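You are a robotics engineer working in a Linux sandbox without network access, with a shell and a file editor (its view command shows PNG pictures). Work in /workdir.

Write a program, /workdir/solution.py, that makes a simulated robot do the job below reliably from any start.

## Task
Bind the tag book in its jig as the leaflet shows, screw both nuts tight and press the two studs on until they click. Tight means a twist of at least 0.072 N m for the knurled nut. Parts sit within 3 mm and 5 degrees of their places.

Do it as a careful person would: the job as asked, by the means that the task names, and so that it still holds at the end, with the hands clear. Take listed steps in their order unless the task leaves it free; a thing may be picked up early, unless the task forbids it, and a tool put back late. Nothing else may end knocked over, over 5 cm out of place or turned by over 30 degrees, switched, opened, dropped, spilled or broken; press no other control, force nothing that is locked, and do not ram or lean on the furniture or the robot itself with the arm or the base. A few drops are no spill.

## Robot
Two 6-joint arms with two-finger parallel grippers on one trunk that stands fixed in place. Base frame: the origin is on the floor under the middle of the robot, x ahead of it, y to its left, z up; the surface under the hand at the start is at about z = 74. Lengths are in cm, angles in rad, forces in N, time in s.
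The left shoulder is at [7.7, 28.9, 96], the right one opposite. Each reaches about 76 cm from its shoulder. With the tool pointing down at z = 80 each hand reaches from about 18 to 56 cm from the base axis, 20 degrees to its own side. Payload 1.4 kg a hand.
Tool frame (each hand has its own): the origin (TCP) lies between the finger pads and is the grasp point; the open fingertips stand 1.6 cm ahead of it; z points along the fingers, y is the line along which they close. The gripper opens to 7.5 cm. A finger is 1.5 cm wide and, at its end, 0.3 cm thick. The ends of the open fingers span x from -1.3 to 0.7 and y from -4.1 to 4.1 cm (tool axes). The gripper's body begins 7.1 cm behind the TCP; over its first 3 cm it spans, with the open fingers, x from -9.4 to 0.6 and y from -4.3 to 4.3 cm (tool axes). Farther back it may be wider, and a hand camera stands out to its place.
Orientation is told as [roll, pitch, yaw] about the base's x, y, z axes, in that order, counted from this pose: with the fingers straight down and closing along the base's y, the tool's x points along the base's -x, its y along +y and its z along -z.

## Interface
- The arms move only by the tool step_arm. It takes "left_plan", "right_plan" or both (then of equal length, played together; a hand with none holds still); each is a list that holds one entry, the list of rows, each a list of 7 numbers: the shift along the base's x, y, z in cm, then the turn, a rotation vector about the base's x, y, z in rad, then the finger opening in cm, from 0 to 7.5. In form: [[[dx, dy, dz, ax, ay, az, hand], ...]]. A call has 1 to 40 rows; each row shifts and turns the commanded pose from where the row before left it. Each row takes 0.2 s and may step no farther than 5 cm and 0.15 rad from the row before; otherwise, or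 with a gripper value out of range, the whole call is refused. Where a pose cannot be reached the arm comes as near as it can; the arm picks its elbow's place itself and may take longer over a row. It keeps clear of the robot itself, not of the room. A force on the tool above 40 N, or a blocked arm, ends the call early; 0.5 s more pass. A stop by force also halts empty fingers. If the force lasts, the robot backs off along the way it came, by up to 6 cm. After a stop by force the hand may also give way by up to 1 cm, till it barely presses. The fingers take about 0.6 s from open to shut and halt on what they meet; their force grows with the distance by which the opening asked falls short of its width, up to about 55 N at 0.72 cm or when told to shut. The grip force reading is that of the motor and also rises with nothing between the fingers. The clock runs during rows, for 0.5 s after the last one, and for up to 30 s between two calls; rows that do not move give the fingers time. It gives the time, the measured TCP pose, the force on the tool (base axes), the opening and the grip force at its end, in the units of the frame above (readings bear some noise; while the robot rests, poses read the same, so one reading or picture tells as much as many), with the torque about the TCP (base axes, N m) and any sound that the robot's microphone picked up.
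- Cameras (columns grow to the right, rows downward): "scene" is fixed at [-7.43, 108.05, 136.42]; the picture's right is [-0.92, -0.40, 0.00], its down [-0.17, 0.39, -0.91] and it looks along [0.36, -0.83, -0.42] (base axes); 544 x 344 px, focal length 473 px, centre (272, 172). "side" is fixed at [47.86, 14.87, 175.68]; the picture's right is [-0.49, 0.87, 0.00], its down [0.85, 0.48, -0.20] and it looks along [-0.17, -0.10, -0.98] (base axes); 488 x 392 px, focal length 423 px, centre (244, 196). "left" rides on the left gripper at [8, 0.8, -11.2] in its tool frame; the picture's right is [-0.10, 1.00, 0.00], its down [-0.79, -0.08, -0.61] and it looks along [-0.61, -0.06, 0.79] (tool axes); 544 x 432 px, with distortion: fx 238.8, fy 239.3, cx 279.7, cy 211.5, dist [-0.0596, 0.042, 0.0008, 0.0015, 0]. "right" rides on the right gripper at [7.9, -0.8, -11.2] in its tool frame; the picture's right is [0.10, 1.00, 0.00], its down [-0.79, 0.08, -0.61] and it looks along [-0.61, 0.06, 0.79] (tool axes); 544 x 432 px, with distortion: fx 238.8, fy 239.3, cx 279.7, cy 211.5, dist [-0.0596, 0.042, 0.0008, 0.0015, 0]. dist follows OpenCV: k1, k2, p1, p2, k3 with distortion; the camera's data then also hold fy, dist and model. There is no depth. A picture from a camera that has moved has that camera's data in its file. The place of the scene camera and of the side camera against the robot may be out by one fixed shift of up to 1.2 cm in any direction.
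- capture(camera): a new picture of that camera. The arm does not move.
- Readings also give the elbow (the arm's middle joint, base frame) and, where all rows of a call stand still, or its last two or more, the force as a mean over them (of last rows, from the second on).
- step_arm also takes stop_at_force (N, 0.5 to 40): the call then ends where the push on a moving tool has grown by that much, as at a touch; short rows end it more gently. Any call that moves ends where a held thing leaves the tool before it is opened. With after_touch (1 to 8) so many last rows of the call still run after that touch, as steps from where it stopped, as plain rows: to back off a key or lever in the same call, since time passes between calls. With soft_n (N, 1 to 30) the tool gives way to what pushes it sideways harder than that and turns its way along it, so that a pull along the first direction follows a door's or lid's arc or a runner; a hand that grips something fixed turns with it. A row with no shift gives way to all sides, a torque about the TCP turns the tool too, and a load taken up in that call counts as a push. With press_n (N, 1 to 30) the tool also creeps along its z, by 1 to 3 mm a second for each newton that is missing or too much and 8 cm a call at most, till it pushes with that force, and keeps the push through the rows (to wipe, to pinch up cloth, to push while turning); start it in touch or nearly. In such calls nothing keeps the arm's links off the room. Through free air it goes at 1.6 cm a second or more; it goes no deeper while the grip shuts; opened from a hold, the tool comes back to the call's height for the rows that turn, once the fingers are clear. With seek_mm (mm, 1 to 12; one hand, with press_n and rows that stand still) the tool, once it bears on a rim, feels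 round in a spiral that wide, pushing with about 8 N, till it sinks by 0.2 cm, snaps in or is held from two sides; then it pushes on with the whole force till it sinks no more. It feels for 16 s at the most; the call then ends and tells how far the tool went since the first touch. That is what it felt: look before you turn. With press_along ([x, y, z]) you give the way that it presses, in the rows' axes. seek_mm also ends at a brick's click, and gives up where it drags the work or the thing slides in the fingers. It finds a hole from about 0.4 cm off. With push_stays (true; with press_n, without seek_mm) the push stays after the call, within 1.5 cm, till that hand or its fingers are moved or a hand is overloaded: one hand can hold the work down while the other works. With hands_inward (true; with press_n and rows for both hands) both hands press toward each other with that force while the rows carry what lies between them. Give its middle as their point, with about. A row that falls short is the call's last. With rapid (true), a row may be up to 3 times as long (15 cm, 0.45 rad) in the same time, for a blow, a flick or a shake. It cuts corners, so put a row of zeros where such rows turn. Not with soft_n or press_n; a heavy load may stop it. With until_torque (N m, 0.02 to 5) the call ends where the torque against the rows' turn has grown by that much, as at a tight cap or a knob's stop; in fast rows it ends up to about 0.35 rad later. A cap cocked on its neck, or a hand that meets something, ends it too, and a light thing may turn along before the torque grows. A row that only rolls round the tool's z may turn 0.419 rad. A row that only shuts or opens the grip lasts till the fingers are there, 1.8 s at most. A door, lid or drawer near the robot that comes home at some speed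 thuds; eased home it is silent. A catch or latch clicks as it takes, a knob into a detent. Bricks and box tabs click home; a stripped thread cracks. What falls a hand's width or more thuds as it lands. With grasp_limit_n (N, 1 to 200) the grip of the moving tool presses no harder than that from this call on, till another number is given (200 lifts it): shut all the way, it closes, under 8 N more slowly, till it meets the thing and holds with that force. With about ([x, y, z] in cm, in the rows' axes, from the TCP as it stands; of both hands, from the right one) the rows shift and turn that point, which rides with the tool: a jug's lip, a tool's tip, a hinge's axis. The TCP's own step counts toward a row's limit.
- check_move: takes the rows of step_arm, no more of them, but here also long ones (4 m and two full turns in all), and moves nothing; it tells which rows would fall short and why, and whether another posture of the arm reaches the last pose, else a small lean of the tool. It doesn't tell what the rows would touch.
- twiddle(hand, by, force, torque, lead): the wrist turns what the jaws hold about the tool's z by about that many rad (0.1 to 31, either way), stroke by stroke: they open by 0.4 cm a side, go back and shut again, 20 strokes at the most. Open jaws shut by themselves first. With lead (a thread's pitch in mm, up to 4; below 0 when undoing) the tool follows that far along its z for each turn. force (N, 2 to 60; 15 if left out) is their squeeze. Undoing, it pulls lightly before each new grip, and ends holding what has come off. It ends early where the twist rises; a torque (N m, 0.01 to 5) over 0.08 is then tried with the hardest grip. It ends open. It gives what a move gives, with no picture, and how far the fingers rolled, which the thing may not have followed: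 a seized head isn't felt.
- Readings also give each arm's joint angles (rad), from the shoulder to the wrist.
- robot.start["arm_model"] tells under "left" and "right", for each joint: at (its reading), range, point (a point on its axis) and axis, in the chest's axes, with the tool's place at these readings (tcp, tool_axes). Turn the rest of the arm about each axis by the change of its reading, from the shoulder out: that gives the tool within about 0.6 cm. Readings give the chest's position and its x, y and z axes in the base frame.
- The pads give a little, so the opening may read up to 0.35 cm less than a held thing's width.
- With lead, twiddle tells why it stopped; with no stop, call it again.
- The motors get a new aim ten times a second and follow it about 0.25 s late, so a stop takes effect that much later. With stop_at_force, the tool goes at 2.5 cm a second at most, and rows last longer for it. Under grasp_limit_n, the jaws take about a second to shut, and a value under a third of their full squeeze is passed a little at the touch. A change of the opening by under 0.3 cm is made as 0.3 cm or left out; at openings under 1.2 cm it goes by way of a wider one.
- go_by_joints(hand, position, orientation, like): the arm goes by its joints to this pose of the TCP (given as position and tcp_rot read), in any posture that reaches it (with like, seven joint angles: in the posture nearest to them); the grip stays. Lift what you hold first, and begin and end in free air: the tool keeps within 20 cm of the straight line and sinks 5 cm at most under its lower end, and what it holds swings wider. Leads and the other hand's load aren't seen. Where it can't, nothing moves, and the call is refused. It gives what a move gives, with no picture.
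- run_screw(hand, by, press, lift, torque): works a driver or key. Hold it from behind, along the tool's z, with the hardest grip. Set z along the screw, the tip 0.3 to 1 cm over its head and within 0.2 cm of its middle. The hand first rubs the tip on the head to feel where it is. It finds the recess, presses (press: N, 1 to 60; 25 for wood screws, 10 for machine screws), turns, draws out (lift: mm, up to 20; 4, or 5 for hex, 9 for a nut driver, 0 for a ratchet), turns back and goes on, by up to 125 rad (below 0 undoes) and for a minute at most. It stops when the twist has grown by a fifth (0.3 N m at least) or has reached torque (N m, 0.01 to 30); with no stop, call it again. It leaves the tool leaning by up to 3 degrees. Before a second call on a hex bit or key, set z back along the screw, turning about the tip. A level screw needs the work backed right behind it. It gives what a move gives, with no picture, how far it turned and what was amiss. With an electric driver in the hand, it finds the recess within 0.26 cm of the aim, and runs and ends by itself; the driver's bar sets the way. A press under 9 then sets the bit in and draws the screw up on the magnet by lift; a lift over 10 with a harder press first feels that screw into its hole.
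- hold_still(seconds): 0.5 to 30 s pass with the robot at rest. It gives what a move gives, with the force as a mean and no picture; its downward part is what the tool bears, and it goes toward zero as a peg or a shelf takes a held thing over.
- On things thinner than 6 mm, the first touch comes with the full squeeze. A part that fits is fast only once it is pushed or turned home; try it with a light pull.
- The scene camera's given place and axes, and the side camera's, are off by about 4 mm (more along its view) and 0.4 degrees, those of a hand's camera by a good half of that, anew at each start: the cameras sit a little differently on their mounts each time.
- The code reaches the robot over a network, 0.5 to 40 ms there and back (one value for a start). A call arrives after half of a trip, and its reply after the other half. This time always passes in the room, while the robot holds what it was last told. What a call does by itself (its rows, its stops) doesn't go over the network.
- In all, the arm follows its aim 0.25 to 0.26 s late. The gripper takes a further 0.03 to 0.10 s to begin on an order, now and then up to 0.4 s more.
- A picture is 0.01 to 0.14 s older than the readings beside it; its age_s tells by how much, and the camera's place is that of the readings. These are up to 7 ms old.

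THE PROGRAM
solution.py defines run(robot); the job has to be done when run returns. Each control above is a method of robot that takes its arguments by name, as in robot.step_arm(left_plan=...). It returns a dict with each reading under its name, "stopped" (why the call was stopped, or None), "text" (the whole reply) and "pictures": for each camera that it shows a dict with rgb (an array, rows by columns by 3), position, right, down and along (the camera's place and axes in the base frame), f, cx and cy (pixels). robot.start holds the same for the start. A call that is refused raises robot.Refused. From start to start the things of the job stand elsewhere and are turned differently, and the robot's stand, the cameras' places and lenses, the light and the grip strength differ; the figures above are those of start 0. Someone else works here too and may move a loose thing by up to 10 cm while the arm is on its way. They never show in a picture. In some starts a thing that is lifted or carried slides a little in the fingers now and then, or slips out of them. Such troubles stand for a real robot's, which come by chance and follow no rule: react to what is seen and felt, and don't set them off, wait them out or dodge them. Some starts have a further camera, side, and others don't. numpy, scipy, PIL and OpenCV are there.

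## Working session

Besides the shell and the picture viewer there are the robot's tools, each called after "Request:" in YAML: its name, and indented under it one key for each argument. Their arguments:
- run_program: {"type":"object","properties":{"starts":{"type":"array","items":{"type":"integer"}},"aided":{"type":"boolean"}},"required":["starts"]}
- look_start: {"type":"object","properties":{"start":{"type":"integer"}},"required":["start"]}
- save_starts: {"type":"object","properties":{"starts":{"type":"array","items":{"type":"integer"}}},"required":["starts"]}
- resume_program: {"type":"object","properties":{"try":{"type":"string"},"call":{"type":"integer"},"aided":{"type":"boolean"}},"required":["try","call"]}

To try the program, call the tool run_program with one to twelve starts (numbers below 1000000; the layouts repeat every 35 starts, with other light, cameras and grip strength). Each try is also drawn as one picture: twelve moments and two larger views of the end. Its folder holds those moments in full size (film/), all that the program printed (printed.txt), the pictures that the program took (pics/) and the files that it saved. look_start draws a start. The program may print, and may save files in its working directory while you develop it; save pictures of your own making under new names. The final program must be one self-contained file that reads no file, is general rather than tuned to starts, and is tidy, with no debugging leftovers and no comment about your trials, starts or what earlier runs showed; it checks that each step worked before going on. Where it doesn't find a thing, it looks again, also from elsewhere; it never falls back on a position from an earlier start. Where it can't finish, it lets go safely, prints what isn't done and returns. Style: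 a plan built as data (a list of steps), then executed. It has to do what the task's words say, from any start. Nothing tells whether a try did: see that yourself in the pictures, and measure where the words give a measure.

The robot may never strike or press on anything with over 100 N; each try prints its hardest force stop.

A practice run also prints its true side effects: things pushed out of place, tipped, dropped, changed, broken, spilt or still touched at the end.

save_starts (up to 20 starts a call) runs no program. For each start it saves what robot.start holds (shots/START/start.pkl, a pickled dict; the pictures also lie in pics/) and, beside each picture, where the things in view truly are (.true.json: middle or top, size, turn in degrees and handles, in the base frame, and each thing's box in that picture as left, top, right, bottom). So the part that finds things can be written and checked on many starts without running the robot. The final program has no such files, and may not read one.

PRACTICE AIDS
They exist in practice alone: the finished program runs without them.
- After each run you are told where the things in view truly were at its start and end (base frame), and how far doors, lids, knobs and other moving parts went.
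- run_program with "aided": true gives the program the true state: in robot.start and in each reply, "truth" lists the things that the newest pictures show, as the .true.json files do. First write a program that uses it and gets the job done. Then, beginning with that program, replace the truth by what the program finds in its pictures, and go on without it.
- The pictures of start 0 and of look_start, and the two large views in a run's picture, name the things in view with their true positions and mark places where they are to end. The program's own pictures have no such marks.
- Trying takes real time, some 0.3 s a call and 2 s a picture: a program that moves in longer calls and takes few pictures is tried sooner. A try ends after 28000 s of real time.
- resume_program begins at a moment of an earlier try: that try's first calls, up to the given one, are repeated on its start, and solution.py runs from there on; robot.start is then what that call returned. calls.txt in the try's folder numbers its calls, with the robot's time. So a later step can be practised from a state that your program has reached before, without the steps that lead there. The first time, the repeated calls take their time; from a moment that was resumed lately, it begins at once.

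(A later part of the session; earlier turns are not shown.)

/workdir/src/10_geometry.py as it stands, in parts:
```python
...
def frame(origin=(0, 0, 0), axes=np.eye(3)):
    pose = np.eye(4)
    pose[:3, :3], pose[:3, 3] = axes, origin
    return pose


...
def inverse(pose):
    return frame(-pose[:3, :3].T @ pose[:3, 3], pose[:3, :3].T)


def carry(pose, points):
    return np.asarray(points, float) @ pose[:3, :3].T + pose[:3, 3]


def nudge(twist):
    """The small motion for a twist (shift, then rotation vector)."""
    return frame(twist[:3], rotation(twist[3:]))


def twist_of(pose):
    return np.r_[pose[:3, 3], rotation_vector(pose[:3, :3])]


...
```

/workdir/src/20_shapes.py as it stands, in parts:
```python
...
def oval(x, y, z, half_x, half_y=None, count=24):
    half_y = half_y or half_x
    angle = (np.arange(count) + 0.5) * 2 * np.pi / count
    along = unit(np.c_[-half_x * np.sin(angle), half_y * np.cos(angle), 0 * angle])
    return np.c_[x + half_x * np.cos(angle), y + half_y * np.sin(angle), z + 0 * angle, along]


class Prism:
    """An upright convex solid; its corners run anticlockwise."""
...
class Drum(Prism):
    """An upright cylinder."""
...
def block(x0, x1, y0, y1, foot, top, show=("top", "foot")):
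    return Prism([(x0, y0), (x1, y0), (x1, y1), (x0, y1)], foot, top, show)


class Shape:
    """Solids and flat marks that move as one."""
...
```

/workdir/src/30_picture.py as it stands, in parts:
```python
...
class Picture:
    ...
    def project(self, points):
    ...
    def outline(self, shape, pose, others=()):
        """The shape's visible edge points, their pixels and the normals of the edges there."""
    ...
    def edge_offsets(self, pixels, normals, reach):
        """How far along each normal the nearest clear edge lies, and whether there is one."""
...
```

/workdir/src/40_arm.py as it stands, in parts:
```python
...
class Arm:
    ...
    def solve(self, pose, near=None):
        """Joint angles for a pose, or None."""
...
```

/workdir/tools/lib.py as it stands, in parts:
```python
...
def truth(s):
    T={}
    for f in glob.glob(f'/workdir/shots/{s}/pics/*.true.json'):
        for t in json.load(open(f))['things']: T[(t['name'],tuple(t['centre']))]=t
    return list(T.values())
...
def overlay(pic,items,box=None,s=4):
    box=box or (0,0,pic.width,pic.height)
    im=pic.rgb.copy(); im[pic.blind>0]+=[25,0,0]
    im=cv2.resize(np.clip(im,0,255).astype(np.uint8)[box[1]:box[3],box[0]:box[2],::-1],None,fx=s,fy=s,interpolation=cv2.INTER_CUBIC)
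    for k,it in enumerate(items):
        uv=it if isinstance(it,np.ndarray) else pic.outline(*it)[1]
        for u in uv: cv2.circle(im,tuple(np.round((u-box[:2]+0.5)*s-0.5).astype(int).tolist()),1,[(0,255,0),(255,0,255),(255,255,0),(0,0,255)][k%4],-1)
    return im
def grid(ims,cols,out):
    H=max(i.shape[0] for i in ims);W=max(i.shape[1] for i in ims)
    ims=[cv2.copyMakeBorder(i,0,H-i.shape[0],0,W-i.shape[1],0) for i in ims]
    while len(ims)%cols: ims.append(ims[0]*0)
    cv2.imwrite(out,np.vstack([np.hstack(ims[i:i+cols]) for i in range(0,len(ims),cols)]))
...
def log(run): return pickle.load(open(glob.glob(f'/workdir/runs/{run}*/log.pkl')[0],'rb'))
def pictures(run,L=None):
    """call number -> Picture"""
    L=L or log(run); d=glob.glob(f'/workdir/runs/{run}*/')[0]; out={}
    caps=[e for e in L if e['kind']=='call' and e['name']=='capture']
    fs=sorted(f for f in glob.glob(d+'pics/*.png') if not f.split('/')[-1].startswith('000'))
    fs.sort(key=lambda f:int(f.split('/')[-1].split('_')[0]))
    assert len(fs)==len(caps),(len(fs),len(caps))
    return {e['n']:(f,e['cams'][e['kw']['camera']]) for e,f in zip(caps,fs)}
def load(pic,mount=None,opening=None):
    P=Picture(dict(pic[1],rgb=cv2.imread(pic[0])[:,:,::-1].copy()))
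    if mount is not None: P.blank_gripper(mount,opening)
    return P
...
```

```bash
cd /workdir; cat exp/dev.py exp/p1.py exp/x5.py exp/x7.py tools/lib.py tools/c1.py
```

```text
# ---------------------------------------------------------------- dev only
import pickle, traceback
np.set_printoptions(linewidth=200, suppress=True, precision=2)
LOG = []
def note(kind, **data): LOG.append(dict(kind=kind, **data))
class Tap:
    def __init__(s, robot): s.robot, s.start, s.Refused, s.n = robot, robot.start, robot.Refused, 0
    def __getattr__(s, name):
        f = getattr(s.robot, name)
        def call(**kw):
            r = f(**kw); s.n += 1
            note('call', n=s.n, name=name, kw=kw, r={k: v for k, v in r.items() if k != 'pictures'},
                 cams={c: {k: v for k, v in p.items() if k != 'rgb'} for c, p in r.get('pictures', {}).items()})
            return r
        return call
def run(robot):
    tap = Tap(robot)
    note('start', r={k: v for k, v in robot.start.items() if k != 'pictures'})
    try: main(tap)
    except Exception: print(traceback.format_exc()[-900:])
    finally: pickle.dump(LOG, open('log.pkl', 'wb'))
rad=np.radians
U=np.array([10,10,10,1e3,1e3,1e3])
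PAD=np.array([(x,0,z) for x in np.arange(-2.5,0.65,0.1) for z in np.arange(-0.45,1.6,0.1) if x>-0.5-(1.55-z)*0.85])
def pinch(yaw,tilt,low,top):
    axes=attitude(yaw,tilt); pad=PAD@axes.T; lift=low-pad[:,2].min()
    mid=pad[pad[:,2]+lift<top].mean(0)
    return frame([-mid[0],-mid[1],lift],axes)
def level(T): return upright(T[:3,3],yaw_of(T))
def see(P,shape,T,others=(),reach=20,spread=[2,2,2,.08,.08,.08],yaws=(-.04,0,.04)):
    g=inverse(P.camera)@T; others=[(s,inverse(P.camera)@p) for s,p in others]
    st=max((P.align(shape,g@upright([0,0,0],y),others,reach) for y in yaws),key=lambda t:t[0])[1]
    f=P.fit(shape,g,spread,others,start=st,reaches=(6,5,4,3,2.5,2,2,1.5,1.5) if reach>10 else (3,2.5,2,2,1.5,1.5))
    note('fit',n=P.n,shape=[k for k,v in globals().items() if v is shape][0],pose=f.pose,guess=g,backed=f.backed,others=[([k for k,v in globals().items() if v is s][0],p) for s,p in others],mount=P.mount,opening=P.opening,camera=P.camera)
    return P.camera@f.pose,f
_look=Eye.look
def look(self):
    P=_look(self); P.n=self.arm.robot.n; P.mount=self.mount; P.opening=self.arm.opening; return P
Eye.look=look
def tru(robot,name,k=0):
    L=sorted([t for t in robot.start['truth'] if name in t['name']],key=lambda t:-t['centre'][1]); t=L[k]
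    yaw=rad(t['yaw']+90); off=0 if t['size'][0]<3 else 5.3
    return upright([t['centre'][0],t['centre'][1],t['foot_top_z'][0]],yaw)@frame([0,off,0])
def setup(robot,side):
    A=Arm(robot,side); E=Eye(A); E.find_mount(Picture(robot.start['pictures'][side]))
    J=shifted(tru(robot,'binding jig'),[0,0,1.4]); views=[]; c=carry(J,[0,-5,0]); s=1 if side=='left' else -1
    for yaw,tilt,d in ((0,-20,[-1,2*s,13]),(-45*s,-25,[-2,3*s,12]),(-85*s,-30,[-2,5*s,12])):
        G=frame(c+d,attitude(rad(yaw),rad(tilt)))
        while A.room(G)<0: G=shifted(G,unit(A.points[0]-G[:3,3])*[1,1,0])
        A.swing(G); P=E.look(); T,f=see(P,JIG,J); views.append((P.links,f))
        J,rms=E.calibrate(views,J)
    print(side,'cal',rms.round(2),A.offsets*1e3,J[:3,3],[round(f.backed,2) for _,f in views])
    return A,E,J
def rise(A,z): A.slide(shifted(A.pose,(z-A.pose[2,3])*Z),speed=2.5)
def pick(A,E,shape,T,yaw,tilt,low,top,limit=None,opening=7.5,off=np.eye(4)):
    g=off@pinch(yaw,tilt,low,top)
    A.swing(shifted(T@g,[0,0,9]),grip=opening); A.slide(shifted(T@g,[0,0,3]))
    T2,f=see(E.look(),shape,T,reach=12,spread=[1,1,.3,.01,.01,.1]); T=level(T2)
    A.slide(shifted(T@g,[0,0,.8])); A.settle(shifted(T@g,[0,0,.8]),0.1,0.3,4); A.slide(shifted(T@g,[0,0,-.2*(low==0)]),speed=.5,free=low!=0)
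    if low!=0: A.settle(T@g,0.1,0.1,4)
    P=E.look(); T2,f=see(P,shape,T,reach=4,spread=[.3,.3,.3,.01,.01,.03],yaws=(0,)); print(' at grasp',(difference(level(T2)@g,A.pose)*U).round(1),round(f.backed,2))
    before=A.pose; A.send([],grip=0,still=5,**({'grasp_limit_n':limit} if limit else {}))
    held=inverse(A.pose)@level(T2); rise(A,A.pose[2,3]+9)
    T3,f=see(E.look(),shape,A.pose@held,reach=6,spread=[.2,.2,.2,.05,.02,.02],yaws=(0,)); h2=inverse(A.pose)@T3; print(' held',(twist_of(inverse(held)@h2)*U).round(1),round(f.backed,2),A.opening)
    return h2
def hover(A,E,J,shape,held,stack,seat,err=(0,0)):
    hov=frame([err[0],err[1],POST_TOP+.45])
    A.swing(shifted(J@hov@inverse(held),[0,0,3])); A.slide(J@hov@inverse(held))
    for k in range(4):
        P=E.look(); T,f=see(P,shape,A.pose@held,reach=3,spread=[.1,.1,.1,.03,.02,.02],yaws=(0,)); held=inverse(A.pose)@T
        J2,g=see(P,JIG,J,[(shape,T)]+[(s,J@p) for s,p in stack],reach=8,spread=[.5,.5,.5,.02,.02,.02],yaws=(0,))
        e=twist_of(inverse(J2@hov)@T); J=J2
        if np.hypot(*e[:2])<0.06 and abs(e[5])<.015: break
        A.settle(J@hov@inverse(held),0.04,0.15)
    print('  hover',k,(e*U).round(1),'%.2f %.2f'%(f.backed,g.backed)); return J,held
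def work(A,G,ok,now,n=14):
    A.sink(G); print('  down',now(),end='')
    for k in range(n):
        if A.pose[2,3]<G[2,3]+ok: print(' rubs',k,now()); return
        A.rub(G,np.pi/4+k*1.18,1.5+.1*k,1+.08*k)
    print(now()); raise Interrupted('stuck')
def thread(A,E,J,shape,held,stack,seat):
    J,held=hover(A,E,J,shape,held,stack,seat)
    at=lambda z:J@frame([0,0,z])@inverse(held)
    now=lambda:(twist_of(inverse(J)@A.pose@held)*U-[0,0,POST_TOP*10,0,0,0]).round(1)
    work(A,at(POST_TOP-.5),.22,now)
    if seat<POST_TOP-1.2: work(A,at(POST_TOP-1.4),.25,now)
    if seat+.3<POST_TOP-1.4:
        A.slide(at(seat+.3),speed=.6,free=False); print('  low',now(),round((seat+.3-POST_TOP)*10),A.reply['left_ft_force'])
        if now()[2]>(seat+.9-POST_TOP)*10: raise Interrupted('stuck low')
    A.relax(); A.send([],grip=7.5,still=4); rise(A,J[2,3]+10); E.look(); return J
def put(A,E,held,T):
    G=T@inverse(held); A.swing(shifted(G,[0,0,8])); A.slide(shifted(G,[0,0,1])); A.slide(shifted(G,[0,0,-.1]),speed=.4,free=False)
    print('  put',(difference(A.pose,G)*U).round(1)); A.relax(); A.send([],grip=7.5,still=4); rise(A,86)
def park(A): A.swing(frame([32,35 if A.side=='left' else -35,92],attitude(0,0)))
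def state(**kw):
    note('state',n=kw['A'].robot.n,**{k:({a:b for a,b in v.__dict__.items() if a not in('robot','arm')} if isinstance(v,(Arm,Eye)) else v) for k,v in kw.items()})
def restore(robot,run,k=-1):
    import glob
    S=[e for e in pickle.load(open(glob.glob('/workdir/runs/%s*/log.pkl'%run)[0],'rb')) if e['kind']=='state'][k]; out={}
    for a,e in (('A','E'),('B','F')):
        A=Arm.__new__(Arm); A.__dict__.update(S[a]); A.robot=robot; E=Eye.__new__(Eye); E.__dict__.update(S[e]); E.arm=A; out[a]=A; out[e]=E
    return out['A'],out['E'],out['B'],out['F'],S['J'],S['JB']
def main(robot):
    A=Arm(robot,'left'); park(A); B,F,JB=setup(robot,'right'); park(B)
    class S: pass
    old=Arm.__init__; Arm.__init__=lambda s,r,side: s.__dict__.update(A.__dict__)
    ei=Eye.__init__
    def e2(s,arm):
        s.arm=arm; s.mount=s.drawn=inverse(Arm_start.pose)@camera_pose(robot.start['pictures']['left'])
    Arm_start=Arm.__new__(Arm); old(Arm_start,robot,'left'); Eye.__init__=e2
    A,E,J=setup(robot,'left'); stack=[]; seat=SHEET
    for name,k,shape,h,relay in (('spacer',0,SPACER,BAR,0),('pink',0,PAGE,SHEET,0),('spacer',1,SPACER,BAR,0),('cream',0,PAGE,SHEET,1),('spacer',2,SPACER,BAR,1),('gold',0,PAGE,SHEET,0),('spacer',3,SPACER,BAR,1),('teal',0,COVER,SHEET,1)):
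        print(name,robot.n); T=tru(robot,name,k); low=.2 if h==BAR else -.2
        if relay:
            park(A); off=frame([0,0 if h==BAR else -5,0]); spot=frame([-12,0 if h==SHEET else -4,-1.4])
            held=pick(B,F,shape,T,rad(90),rad(-20),low,h,off=off); put(B,F,held,JB@spot@frame([0,0,max(0,-low)])); park(B); T=J@spot; low=max(low,0)
        held=pick(A,E,shape,T,rad(-90),rad(-20),low,h)
        J=thread(A,E,J,shape,held,stack,seat)
        stack.append((shape,frame([0,0,seat]))); seat+=h
        state(A=A,E=E,B=B,F=F,J=J,JB=JB)
def main(robot):
    A,E,B,F,J,JB=restore(robot,'014')
    for arm,eye,c,s in ((A,E,[53.5,28.8,74.6],1),(B,F,[52,-17.5,74.6],-1)):
        for yaw,tilt,d in ((0,-20,[-1,0,6]),(0,-30,[0,-2,3.5]),(0,-5,[0,2,4.5]),(-40*s,-20,[-1,1*s,4.5]),(20*s,-35,[-1,0,4])):
            arm.swing(frame(np.add(c,d)+[0,0,3],attitude(rad(yaw),rad(tilt)))); arm.slide(shifted(arm.pose,[0,0,-3])); P=eye.look(); note('view',n=P.n,camera=P.camera,mount=P.mount,opening=P.opening)
        rise(arm,86); park(arm)
    state(A=A,E=E,B=B,F=F,J=J,JB=JB)
import glob,pickle,json,sys
for f in sorted(glob.glob('/workdir/src/[0-8]*.py')): exec(compile(open(f).read(),f,'exec'))
np.set_printoptions(linewidth=200,suppress=True,precision=3)
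def start(s): return pickle.load(open(f'/workdir/shots/{s}/start.pkl','rb'))
def truth(s):
    T={}
    for f in glob.glob(f'/workdir/shots/{s}/pics/*.true.json'):
        for t in json.load(open(f))['things']: T[(t['name'],tuple(t['centre']))]=t
    return list(T.values())
def campose(p): return frame(p['position'],Rotation.from_matrix(np.array([p['right'],p['down'],p['along']]).T).as_matrix())
def toolpose(r,h): return frame(r[h+'_position'],Rotation.from_euler('xyz',r[h+'_tcp_rot']).as_matrix()@DOWN)
def overlay(pic,items,box=None,s=4):
    box=box or (0,0,pic.width,pic.height)
    im=pic.rgb.copy(); im[pic.blind>0]+=[25,0,0]
    im=cv2.resize(np.clip(im,0,255).astype(np.uint8)[box[1]:box[3],box[0]:box[2],::-1],None,fx=s,fy=s,interpolation=cv2.INTER_CUBIC)
    for k,it in enumerate(items):
        uv=it if isinstance(it,np.ndarray) else pic.outline(*it)[1]
        for u in uv: cv2.circle(im,tuple(np.round((u-box[:2]+0.5)*s-0.5).astype(int).tolist()),1,[(0,255,0),(255,0,255),(255,255,0),(0,0,255)][k%4],-1)
    return im
def grid(ims,cols,out):
    H=max(i.shape[0] for i in ims);W=max(i.shape[1] for i in ims)
    ims=[cv2.copyMakeBorder(i,0,H-i.shape[0],0,W-i.shape[1],0) for i in ims]
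    while len(ims)%cols: ims.append(ims[0]*0)
    cv2.imwrite(out,np.vstack([np.hstack(ims[i:i+cols]) for i in range(0,len(ims),cols)]))
class Fake:
    def __init__(s,st): s.start=st
def log(run): return pickle.load(open(glob.glob(f'/workdir/runs/{run}*/log.pkl')[0],'rb'))
def pictures(run,L=None):
    """call number -> Picture"""
    L=L or log(run); d=glob.glob(f'/workdir/runs/{run}*/')[0]; out={}
    caps=[e for e in L if e['kind']=='call' and e['name']=='capture']
    fs=sorted(f for f in glob.glob(d+'pics/*.png') if not f.split('/')[-1].startswith('000'))
    fs.sort(key=lambda f:int(f.split('/')[-1].split('_')[0]))
    assert len(fs)==len(caps),(len(fs),len(caps))
    return {e['n']:(f,e['cams'][e['kw']['camera']]) for e,f in zip(caps,fs)}
def load(pic,mount=None,opening=None):
    P=Picture(dict(pic[1],rgb=cv2.imread(pic[0])[:,:,::-1].copy()))
    if mount is not None: P.blank_gripper(mount,opening)
    return P
def showfit(pics,e,s=4,half=90):
    P=load(pics[e['n']],e['mount'],e['opening']); it=(globals()[e['shape']],e['pose'],[(globals()[a],b) for a,b in e['others']])
    uv=P.outline(*it)[1]; c=((uv.min(0)+uv.max(0))/2).astype(int) if len(uv) else np.array([272,216]); c=np.clip(c,half,[P.width-half,P.height-half])
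    im=overlay(P,[it],(c[0]-half,c[1]-half,c[0]+half,c[1]+half),s)[::-1,::-1].copy()
    cv2.putText(im,'%d %s %.2f'%(e['n'],e['shape'],e['backed']),(3,16),0,0.55,(0,0,255),2); return im
from lib import *
L=log('015'); pics=pictures('015',L); V=[e for e in L if e['kind']=='view']; ims=[]
T={'l':[(53.35,25.5,75.3),(53.7,32.1,75.6)],'r':[(52.4,-14.5,75.3),(51.3,-20.9,75.3)]}
for k in (0,1):
  for h,vs in (('l',V[:5]),('r',V[5:])):
    for e in vs:
        P=load(pics[e['n']]); u=P.project(carry(inverse(e['camera']),[T[h][k]]))[0].astype(int)
        ims.append(overlay(P,[],(u[0]-30,u[1]-30,u[0]+30,u[1]+30),5)[::-1,::-1])
grid(ims,5,'../v/a.png')
```

```bash
cd /workdir/tools; sed -i 's/    assert len(fs)==len(caps),(len(fs),len(caps))/    fs=fs[len(fs)-len(caps):]/' lib.py; python3 c1.py; ls ../runs/015*/pics | head -40; ls ../runs
```

```text
481_left.json
481_left.png
484_left.json
484_left.png
487_left.json
487_left.png
490_left.json
490_left.png
493_left.json
493_left.png
496_left.json
496_left.png
501_right.json
501_right.png
505_right.json
505_right.png
508_right.json
508_right.png
511_right.json
511_right.png
514_right.json
514_right.png
003_start2
004_start0
005_start0
006_start0
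006_start10
006_start11
007_start0
008_start0
009_start0
010_start0
011_start0
012_start0
013_start0
014_start0
015_start0
```

View /workdir/v/a.png

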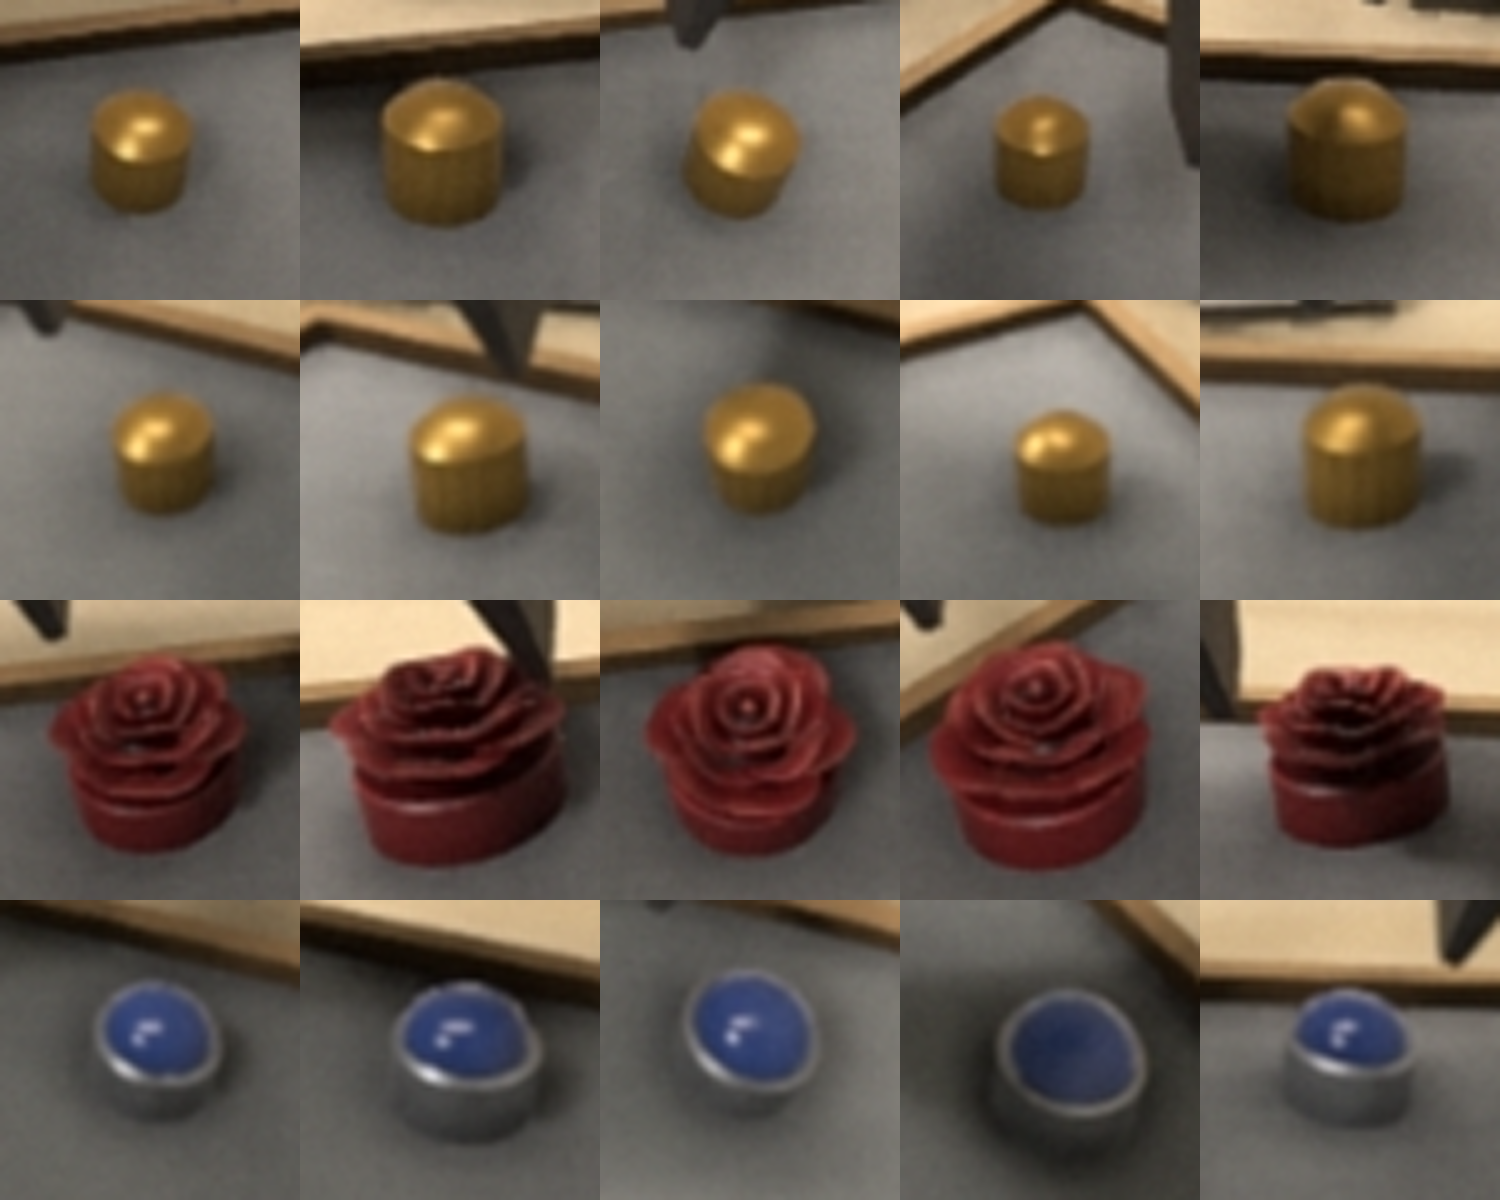

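View /workdir/start0/pics/000_side.png

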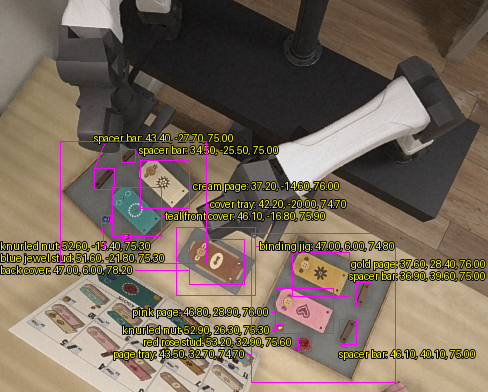

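```bash
cd /workdir/tools; python3 -c "
from lib import *
for t in truth(0): print({k:v for k,v in t.items() if k!='box'})
"; cat g2.py; cat sf.py mont.py; ls ../runs/014*/ ; ls ../runs/014*/film
```

```text
{'name': 'spacer bar', 'centre': [46.1, 40.1, 75.0], 'size': [1.4, 5.6, 0.8], 'yaw': -91.0, 'tilt': 0, 'foot_top_z': [74.6, 75.4]}
{'name': 'pink page', 'centre': [46.8, 28.9, 76.0], 'size': [12.4, 5.6, 1.1], 'yaw': -87.0, 'tilt': 0, 'foot_top_z': [75.5, 76.5]}
{'name': 'spacer bar', 'centre': [34.5, -25.5, 75.0], 'size': [1.4, 5.6, 0.8], 'yaw': -105.0, 'tilt': 0, 'foot_top_z': [74.6, 75.4]}
{'name': 'cream page', 'centre': [37.2, -14.6, 76.0], 'size': [12.4, 5.6, 1.1], 'yaw': -104.0, 'tilt': 0, 'foot_top_z': [75.5, 76.5]}
{'name': 'spacer bar', 'centre': [36.9, 39.6, 75.0], 'size': [1.4, 5.6, 0.8], 'yaw': -85.0, 'tilt': 0, 'foot_top_z': [74.6, 75.4]}
{'name': 'gold page', 'centre': [37.6, 28.4, 76.0], 'size': [12.4, 5.6, 1.1], 'yaw': -87.0, 'tilt': 0, 'foot_top_z': [75.5, 76.5]}
{'name': 'spacer bar', 'centre': [43.4, -27.7, 75.0], 'size': [1.4, 5.6, 0.8], 'yaw': -99.0, 'tilt': 0, 'foot_top_z': [74.6, 75.4]}
{'name': 'teal front cover', 'centre': [46.1, -16.8, 75.9], 'size': [12.4, 5.6, 0.9], 'yaw': -104.0, 'tilt': 0, 'foot_top_z': [75.5, 76.4]}
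{'name': 'knurled nut', 'centre': [52.9, 26.3, 75.3], 'size': [1.5, 1.5, 1.5], 'yaw': -87.0, 'tilt': 0, 'foot_top_z': [74.6, 76.1]}
{'name': 'knurled nut', 'centre': [52.6, -15.4, 75.3], 'size': [1.5, 1.5, 1.5], 'yaw': -104.0, 'tilt': 0, 'foot_top_z': [74.6, 76.1]}
{'name': 'red rose stud', 'centre': [53.2, 32.9, 75.6], 'size': [2.9, 2.9, 2.1], 'yaw': -87.0, 'tilt': 0, 'foot_top_z': [74.6, 76.6]}
{'name': 'blue jewel stud', 'centre': [51.6, -21.8, 75.3], 'size': [1.8, 1.8, 1.4], 'yaw': -104.0, 'tilt': 0, 'foot_top_z': [74.6, 76.0]}
{'name': 'back cover', 'centre': [47.0, 6.0, 78.2], 'size': [12.4, 5.6, 5.7], 'yaw': -90.0, 'tilt': 0, 'foot_top_z': [75.4, 81.1]}
{'name': 'binding jig', 'centre': [47.0, 6.0, 74.8], 'size': [16.4, 9.2, 1.7], 'yaw': -90.0, 'tilt': 0, 'foot_top_z': [74.0, 75.7]}
{'name': 'cover tray', 'centre': [42.2, -20.0, 74.7], 'size': [25.0, 25.0, 1.5], 'yaw': -104.0, 'tilt': 0, 'foot_top_z': [74.0, 75.5]}
{'name': 'page tray', 'centre': [43.5, 32.7, 74.7], 'size': [25.0, 25.0, 1.5], 'yaw': -87.0, 'tilt': 0, 'foot_top_z': [74.0, 75.5]}
from g1 import *
out=pickle.load(open('g1.pkl','rb'))
use=[0,1,4,5,14,16,17,19,20,21,22,23,24]
V=[[out[i][0],out[i][1],out[i][2]] for i in use]
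keys=[k for k in G if k not in('jh','cx','tz','jx')]
G=dict(G)
for w in (3,2.5,2,2,1.5,1.5,1.5):
    obs=[]
    for p,R,c in V:
        P,T=model(G,c); uv=proj(p,R,c,P); t=proj(p,R,c,P+0.01*T)-uv; t/=np.linalg.norm(t,axis=1)[:,None]; n=np.c_[t[:,1],-t[:,0]]
        ok=(uv[:,0]>5)&(uv[:,0]<538)&(uv[:,1]>5)&(uv[:,1]<426)
        d,g=meas(p['rgb'].astype(np.float32),uv,n,w); ok&=g>10
        obs.append((ok,uv+d[:,None]*n,n))
    def f(x):
        g=dict(G); g.update({k:G[k]+x[i] for i,k in enumerate(keys)}); r=[]
        for j,((p,R,c),(ok,tg,n)) in enumerate(zip(V,obs)):
            y=x[len(keys)+6*j:][:6]; P,T=model(g,c+y[3:])
            r.append(((proj(p,rv(y[:3])@R,c+y[3:],P)-tg)*n).sum(1)[ok])
        return np.concatenate(r)
    r=least_squares(f,np.zeros(len(keys)+6*len(V)),loss='cauchy',f_scale=w/8,max_nfev=8,x_scale='jac')
    for i,k in enumerate(keys): G[k]+=r.x[i]
    for j,v in enumerate(V): y=r.x[len(keys)+6*j:][:6]; v[1]=rv(y[:3])@v[1]; v[2]=v[2]+y[3:]
    print(np.median(np.abs(r.fun)))
print({k:round(float(G[k]),3) for k in keys})
pickle.dump((G,V),open('g2.pkl','wb'))
ims=[]
for j,box in ((1,(195,50,355,200)),(5,(180,0,380,150)),(7,(140,0,400,125))):
    p,R,c=V[j]; s=5; im=cv2.resize(p['rgb'][box[1]:box[3],box[0]:box[2],::-1],None,fx=s,fy=s,interpolation=cv2.INTER_CUBIC)
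    for u in proj(p,R,c,model(G,c)[0]): cv2.circle(im,tuple(((u-box[:2]+0.5)*s).astype(int).tolist()),1,(0,255,0),-1)
    ims.append(im)
a=np.hstack(ims[:2]); b=cv2.copyMakeBorder(ims[2],0,0,0,a.shape[1]-ims[2].shape[1],0)
cv2.imwrite('../v/a.png',np.vstack([a,b]))
from lib import *
# sf.py run shape|- scale half cols idx...
L=log(sys.argv[1]); pics=pictures(sys.argv[1],L); F=[e for e in L if e['kind']=='fit' and sys.argv[2] in ('-',e['shape'])]
print(len(F)); grid([showfit(pics,F[int(i)],float(sys.argv[3]),int(sys.argv[4])) for i in sys.argv[6:]],int(sys.argv[5]),'../v/a.png')
import sys,cv2,numpy as np
# usage: mont.py out cols scale [crop x0,y0,x1,y1|-] [rot] files...
out,cols,sc,crop=sys.argv[1],int(sys.argv[2]),float(sys.argv[3]),sys.argv[4]
fs=sys.argv[5:]
rot=fs[0]=='rot'
if rot: fs=fs[1:]
ims=[]
for f in fs:
    im=cv2.imread(f)
    if crop!='-':
        x0,y0,x1,y1=map(int,crop.split(',')); im=im[y0:y1,x0:x1]
    if rot: im=im[::-1,::-1]
    im=cv2.resize(im,None,fx=sc,fy=sc,interpolation=cv2.INTER_CUBIC if sc>1 else cv2.INTER_AREA)
    cv2.putText(im,f.split('/')[-1][:-4],(3,14),0,0.5,(0,0,255),1); ims.append(im)
H=max(i.shape[0] for i in ims);W=max(i.shape[1] for i in ims)
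ims=[cv2.copyMakeBorder(i,0,H-i.shape[0],0,W-i.shape[1],0) for i in ims]
while len(ims)%cols: ims.append(ims[0]*0)
cv2.imwrite(out,np.vstack([np.hstack(ims[i:i+cols]) for i in range(0,len(ims),cols)]))
calls.txt
film
film.png
log.pkl
pics
printed.txt
solution.py
00_0s.png
01_40s.png
02_62s.png
03_95s.png
04_137s.png
05_172s.png
06_243s.png
07_303s.png
08_418s.png
09_576s.png
10_640s.png
11_715s.png
```

```bash
cd /workdir/tools; python3 -c "
from lib import *
L=log('014'); F=[e for e in L if e['kind']=='fit']
for i,e in enumerate(F): print(i,e['n'],e['shape'][:2],round(e['backed'],2),round(e['pose'][2,3]),end=' | ')
"; python3 sf.py 014 COVER 5 110 3 0 1 2 3 4 6
```

```text
0 3 JI 0.94 22 | 1 5 JI 0.91 26 | 2 7 JI 0.9 28 | 3 10 JI 0.95 22 | 4 12 JI 0.98 20 | 5 14 JI 0.91 20 | 6 17 SP 1.0 18 | 7 20 SP 0.99 15 | 8 23 SP 0.84 15 | 9 26 SP 0.9 15 | 10 26 JI 0.85 19 | 11 35 SP 0.93 15 | 12 35 JI 0.9 19 | 13 44 SP 0.85 15 | 14 44 JI 0.89 19 | 15 66 PA 0.87 17 | 16 69 PA 0.85 15 | 17 72 PA 0.69 15 | 18 75 PA 0.78 15 | 19 75 JI 0.91 19 | 20 84 PA 0.86 15 | 21 84 JI 0.87 19 | 22 103 SP 1.0 17 | 23 106 SP 1.0 15 | 24 109 SP 0.78 15 | 25 112 SP 0.93 15 | 26 112 JI 0.97 19 | 27 133 PA 0.78 21 | 28 136 PA 0.81 19 | 29 139 PA 0.7 19 | 30 149 PA 0.83 17 | 31 152 PA 0.8 15 | 32 155 PA 0.74 15 | 33 158 PA 0.84 15 | 34 158 JI 0.9 19 | 35 167 PA 0.81 15 | 36 167 JI 0.89 19 | 37 173 PA 0.8 15 | 38 173 JI 0.89 19 | 39 199 SP 0.97 17 | 40 205 SP 0.94 15 | 41 208 SP 0.85 15 | 42 218 SP 1.0 17 | 43 223 SP 0.95 15 | 44 226 SP 1.0 15 | 45 229 SP 0.95 15 | 46 229 JI 0.9 19 | 47 238 SP 0.93 15 | 48 238 JI 0.92 19 | 49 242 SP 0.99 15 | 50 242 JI 0.91 19 | 51 247 SP 0.98 15 | 52 247 JI 0.94 19 | 53 276 PA 0.75 17 | 54 281 PA 0.84 15 | 55 284 PA 0.8 15 | 56 287 PA 0.82 15 | 57 287 JI 0.95 19 | 58 293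 PA 0.82 15 | 59 293 JI 0.92 18 | 60 301 PA 0.84 15 | 61 301 JI 0.88 18 | 62 322 SP 0.94 17 | 63 326 SP 0.98 15 | 64 329 SP 0.96 15 | 65 339 SP 1.0 17 | 66 350 SP 0.92 15 | 67 353 SP 0.96 15 | 68 356 SP 0.95 15 | 69 356 JI 0.89 19 | 70 381 CO 0.8 21 | 71 389 CO 0.86 19 | 72 392 CO 0.76 19 | 73 402 CO 0.88 17 | 74 405 CO 0.86 16 | 75 408 CO 0.79 16 | 76 411 CO 0.84 16 | 77 411 JI 0.95 19 | 78 417 CO 0.84 16 | 79 417 JI 0.9 19 | 8
```

View /workdir/v/a.png

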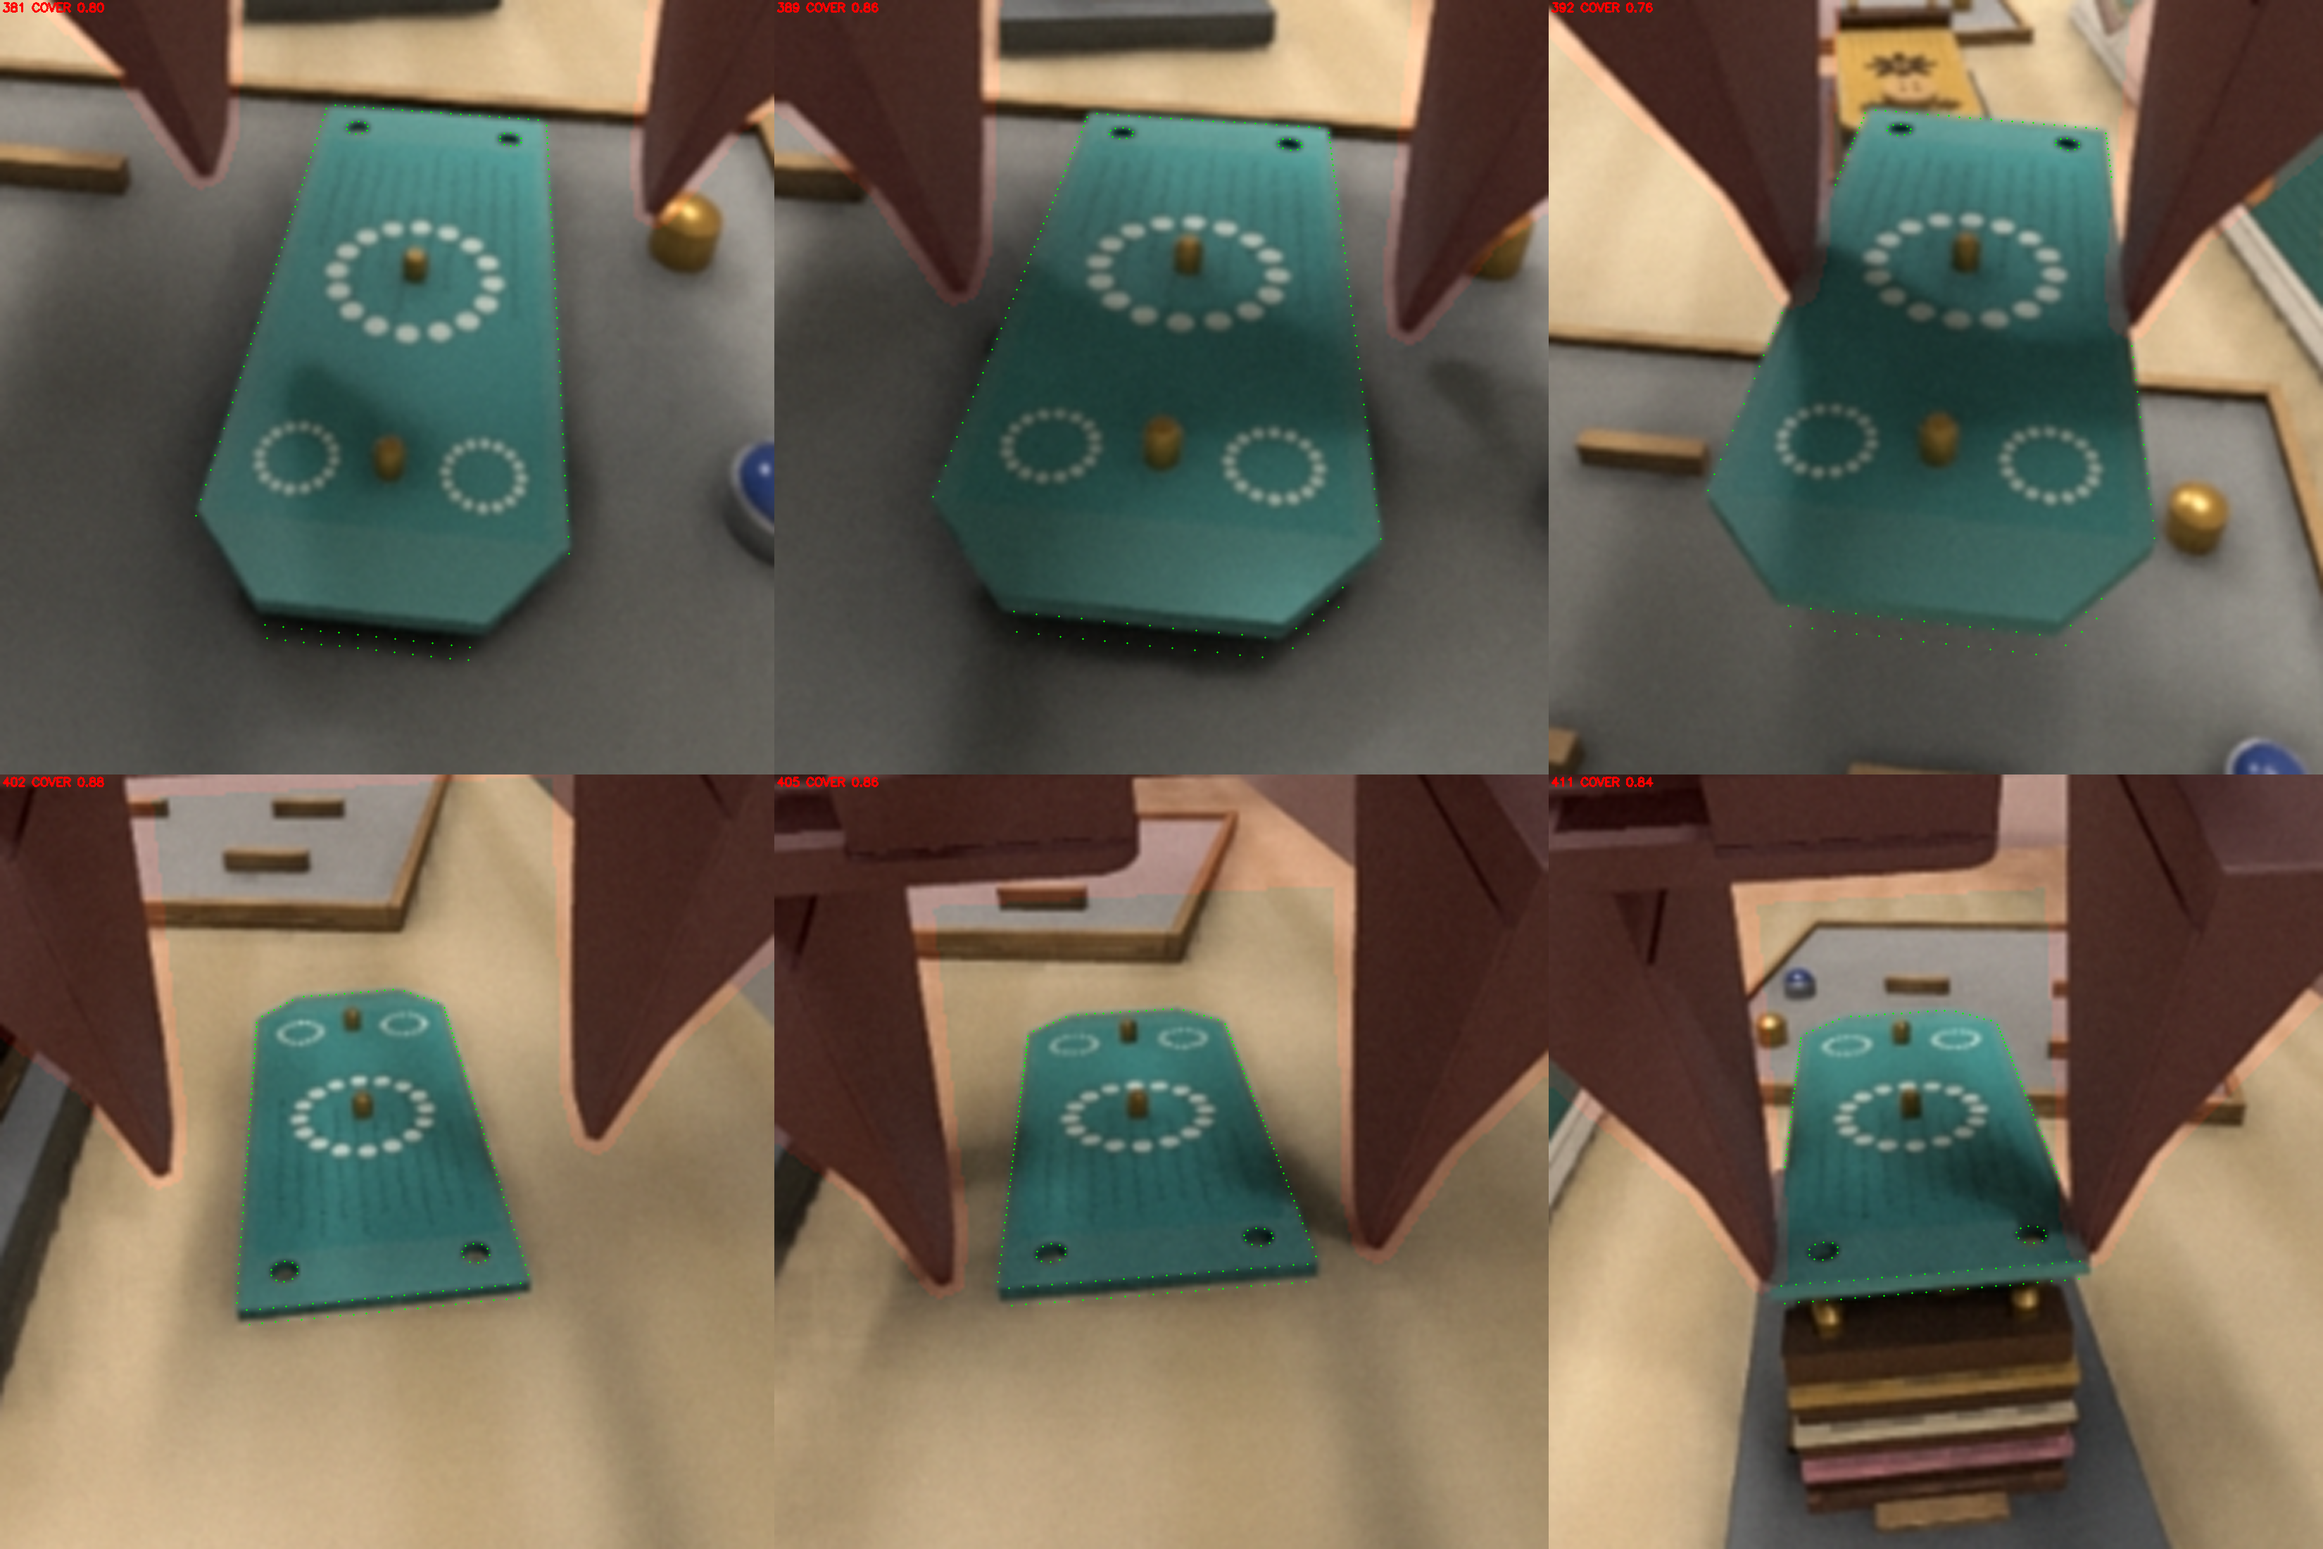

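```bash
cd /workdir/tools; cat > bundle.py <<'EOF'
from lib import *
def bundle(make,G,keys,views,reaches=(4,3,3,2.5,2,2,1.5,1.5,1.5,1.5),prior=[1,1,1,.1,.1,.1],verbose=True):
    """views: list of [Picture,pose,others]; make(G)->Shape"""
    G=dict(G); nk=len(keys); guess=[v[1].copy() for v in views]
    for reach in reaches:
        S=make(G); Ss=[make({**G,k:G[k]+1e-5}) for k in keys]
        blocks=[]
        for v in views:
            P,pose,others=v[:3]
            pts,pix,nor=P.outline(S,pose,others)
            if len(pts)<12: blocks.append(None); continue
            off,clear=P.edge_offsets(pix,nor,reach)
            R=np.stack([((P.project(carry(pose@nudge(1e-4*a),pts))-pix)*nor).sum(1) for a in np.eye(6)],1)/1e-4
            K=np.zeros((len(pts),nk))
            for j,s in enumerate(Ss):
                p2=P.outline(s,pose,others)[1]
                if len(p2)==len(pix): K[:,j]=((p2-pix)*nor).sum(1)/1e-5
            blocks.append((R,K,off,clear))
        N=nk+6*len(views); step=np.zeros(N)
        for scale in (reach/2,reach/4,reach/5):
            H=np.eye(N)*1e-9; b=np.zeros(N); H[:nk,:nk]+=np.eye(nk)/.3**2; good=[]
            for i,B in enumerate(blocks):
                idx=np.r_[np.arange(nk),nk+6*i+np.arange(6)]; pr=1/np.square(prior)
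                H[idx[nk:],idx[nk:]]+=pr; b[idx[nk:]]-=pr*twist_of(inverse(guess[i])@views[i][1])
                if B is None: continue
                R,K,off,clear=B; A=np.c_[K,R]; r=off-A@step[idx]; w=clear/(1+(r/scale)**2)**2/.6**2
                H[np.ix_(idx,idx)]+=A.T@(w[:,None]*A); b[idx]+=A.T@(w*off); good.append((clear&(abs(r)<.6)).mean())
            step=np.linalg.solve(H,b)
        for j,k in enumerate(keys): G[k]+=step[j]
        for i,v in enumerate(views): v[1]=v[1]@nudge(step[nk+6*i:][:6])
    sd=np.sqrt(np.diag(np.linalg.inv(H))[:nk])
    if verbose: print(' '.join('%s=%.3f(%.0f)'%(k,G[k],s*1e3) for k,s in zip(keys,sd)),'| backed %.2f'%np.mean(good),np.round(good,2)[:30])
    return G
def fitviews(run,shape,idx=None):
    L=log(run); pics=pictures(run,L); F=[e for e in L if e['kind']=='fit' and e['shape']==shape]
    return [[load(pics[e['n']],e['mount'],e['opening']),e['pose'],[(globals()[a],b) for a,b in e['others']],e] for i,e in enumerate(F) if idx is None or i in idx]
def show(S,views,s=4,half=90,cols=3,out='../v/a.png'):
    ims=[]
    for v in views:
        P=v[0]; uv=P.outline(S,v[1],v[2])[1]; c=((uv.min(0)+uv.max(0))/2).astype(int); c=np.clip(c,half,[P.width-half,P.height-half])
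        ims.append(overlay(P,[(S,v[1],v[2])],(c[0]-half,c[1]-half,c[0]+half,c[1]+half),s)[::-1,::-1].copy())
    grid(ims,cols,out)
EOF
cat > b1.py <<'EOF'
from bundle import *
def tag(g): return [(-2.8,g['e']),(-2.8,g['c']),(-g['cx'],g['t']),(g['cx'],g['t']),(2.8,g['c']),(2.8,g['e'])]
def hol(g,z): return [oval(x,0,z,g['hr'],count=10) for x in (-g['hx'],g['hx'])]
G=dict(e=.9,c=-10.3,cx=1.6,t=-11.5,th=.3,hr=.27,hx=1.9,by=-9.1,br=1.1,bt=1.1,p1=-5.05,p2=-9.1,pr=.2,pt=.85)
page=lambda g:Shape([Prism(tag(g),0,g['th']),Drum(0,g['by'],g['br'],g['th'],g['bt'],('top',))],hol(g,g['th']))
cover=lambda g:Shape([Prism(tag(g),0,g['th'])]+[Drum(0,g[k],g['pr'],g['th'],g['pt'],('flanks','top')) for k in('p1','p2')],hol(g,g['th']))
if __name__=='__main__':
    V=fitviews('014','PAGE')
    for v in V: v[1]=v[1]@frame([0,0,.1])
    bundle(page,G,'e c cx t th hr hx by br bt'.split(),V); show(page(G),[V[i] for i in (0,1,5,6,10,13)],3,110,3,'../v/b.png')
    V=fitviews('014','COVER')
    for v in V: v[1]=v[1]@frame([0,0,.1])
    g=bundle(cover,G,'e c cx t th hr hx p1 p2 pr pt'.split(),V); show(cover(g),[V[i] for i in (0,1,2,3,4,6)],3,110)
    V=fitviews('014','SPACER')
    sp=lambda g:Shape([block(-2.8,2.8,g['a'],g['b'],0,g['th'])],hol(g,g['th']))
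    g=bundle(sp,dict(a=-.7,b=.7,th=.8,hr=.27,hx=1.9),'a b th hr hx'.split(),V)
EOF
python3 b1.py
```

```text
e=0.899(7) c=-10.290(46) cx=1.479(44) t=-11.585(37) th=0.314(5) hr=0.272(3) hx=1.898(4) by=-9.033(32) br=1.099(5) bt=1.035(10) | backed 0.92 [0.98 0.96 0.83 0.9  0.94 0.92 0.92 0.87 0.96 0.9  0.86 0.94 0.92 0.93 0.96 0.93 0.87 0.94 0.88 0.93]
e=0.911(12) c=-10.417(69) cx=1.610(56) t=-11.657(45) th=0.298(8) hr=0.272(6) hx=1.898(8) p1=-5.021(27) p2=-9.313(40) pr=0.237(4) pt=0.844(12) | backed 0.87 [0.88 0.83 0.79 0.97 0.88 0.87 0.89 0.87]
a=-0.690(11) b=0.704(11) th=0.791(9) hr=0.270(3) hx=1.901(6) | backed 0.94 [1.   0.99 0.84 0.9  0.91 0.85 1.   1.   0.78 0.94 0.92 0.94 0.85 1.   0.94 1.   0.96 0.95 0.98 1.   0.92 0.95 0.99 1.   0.9  0.96 0.95]
```

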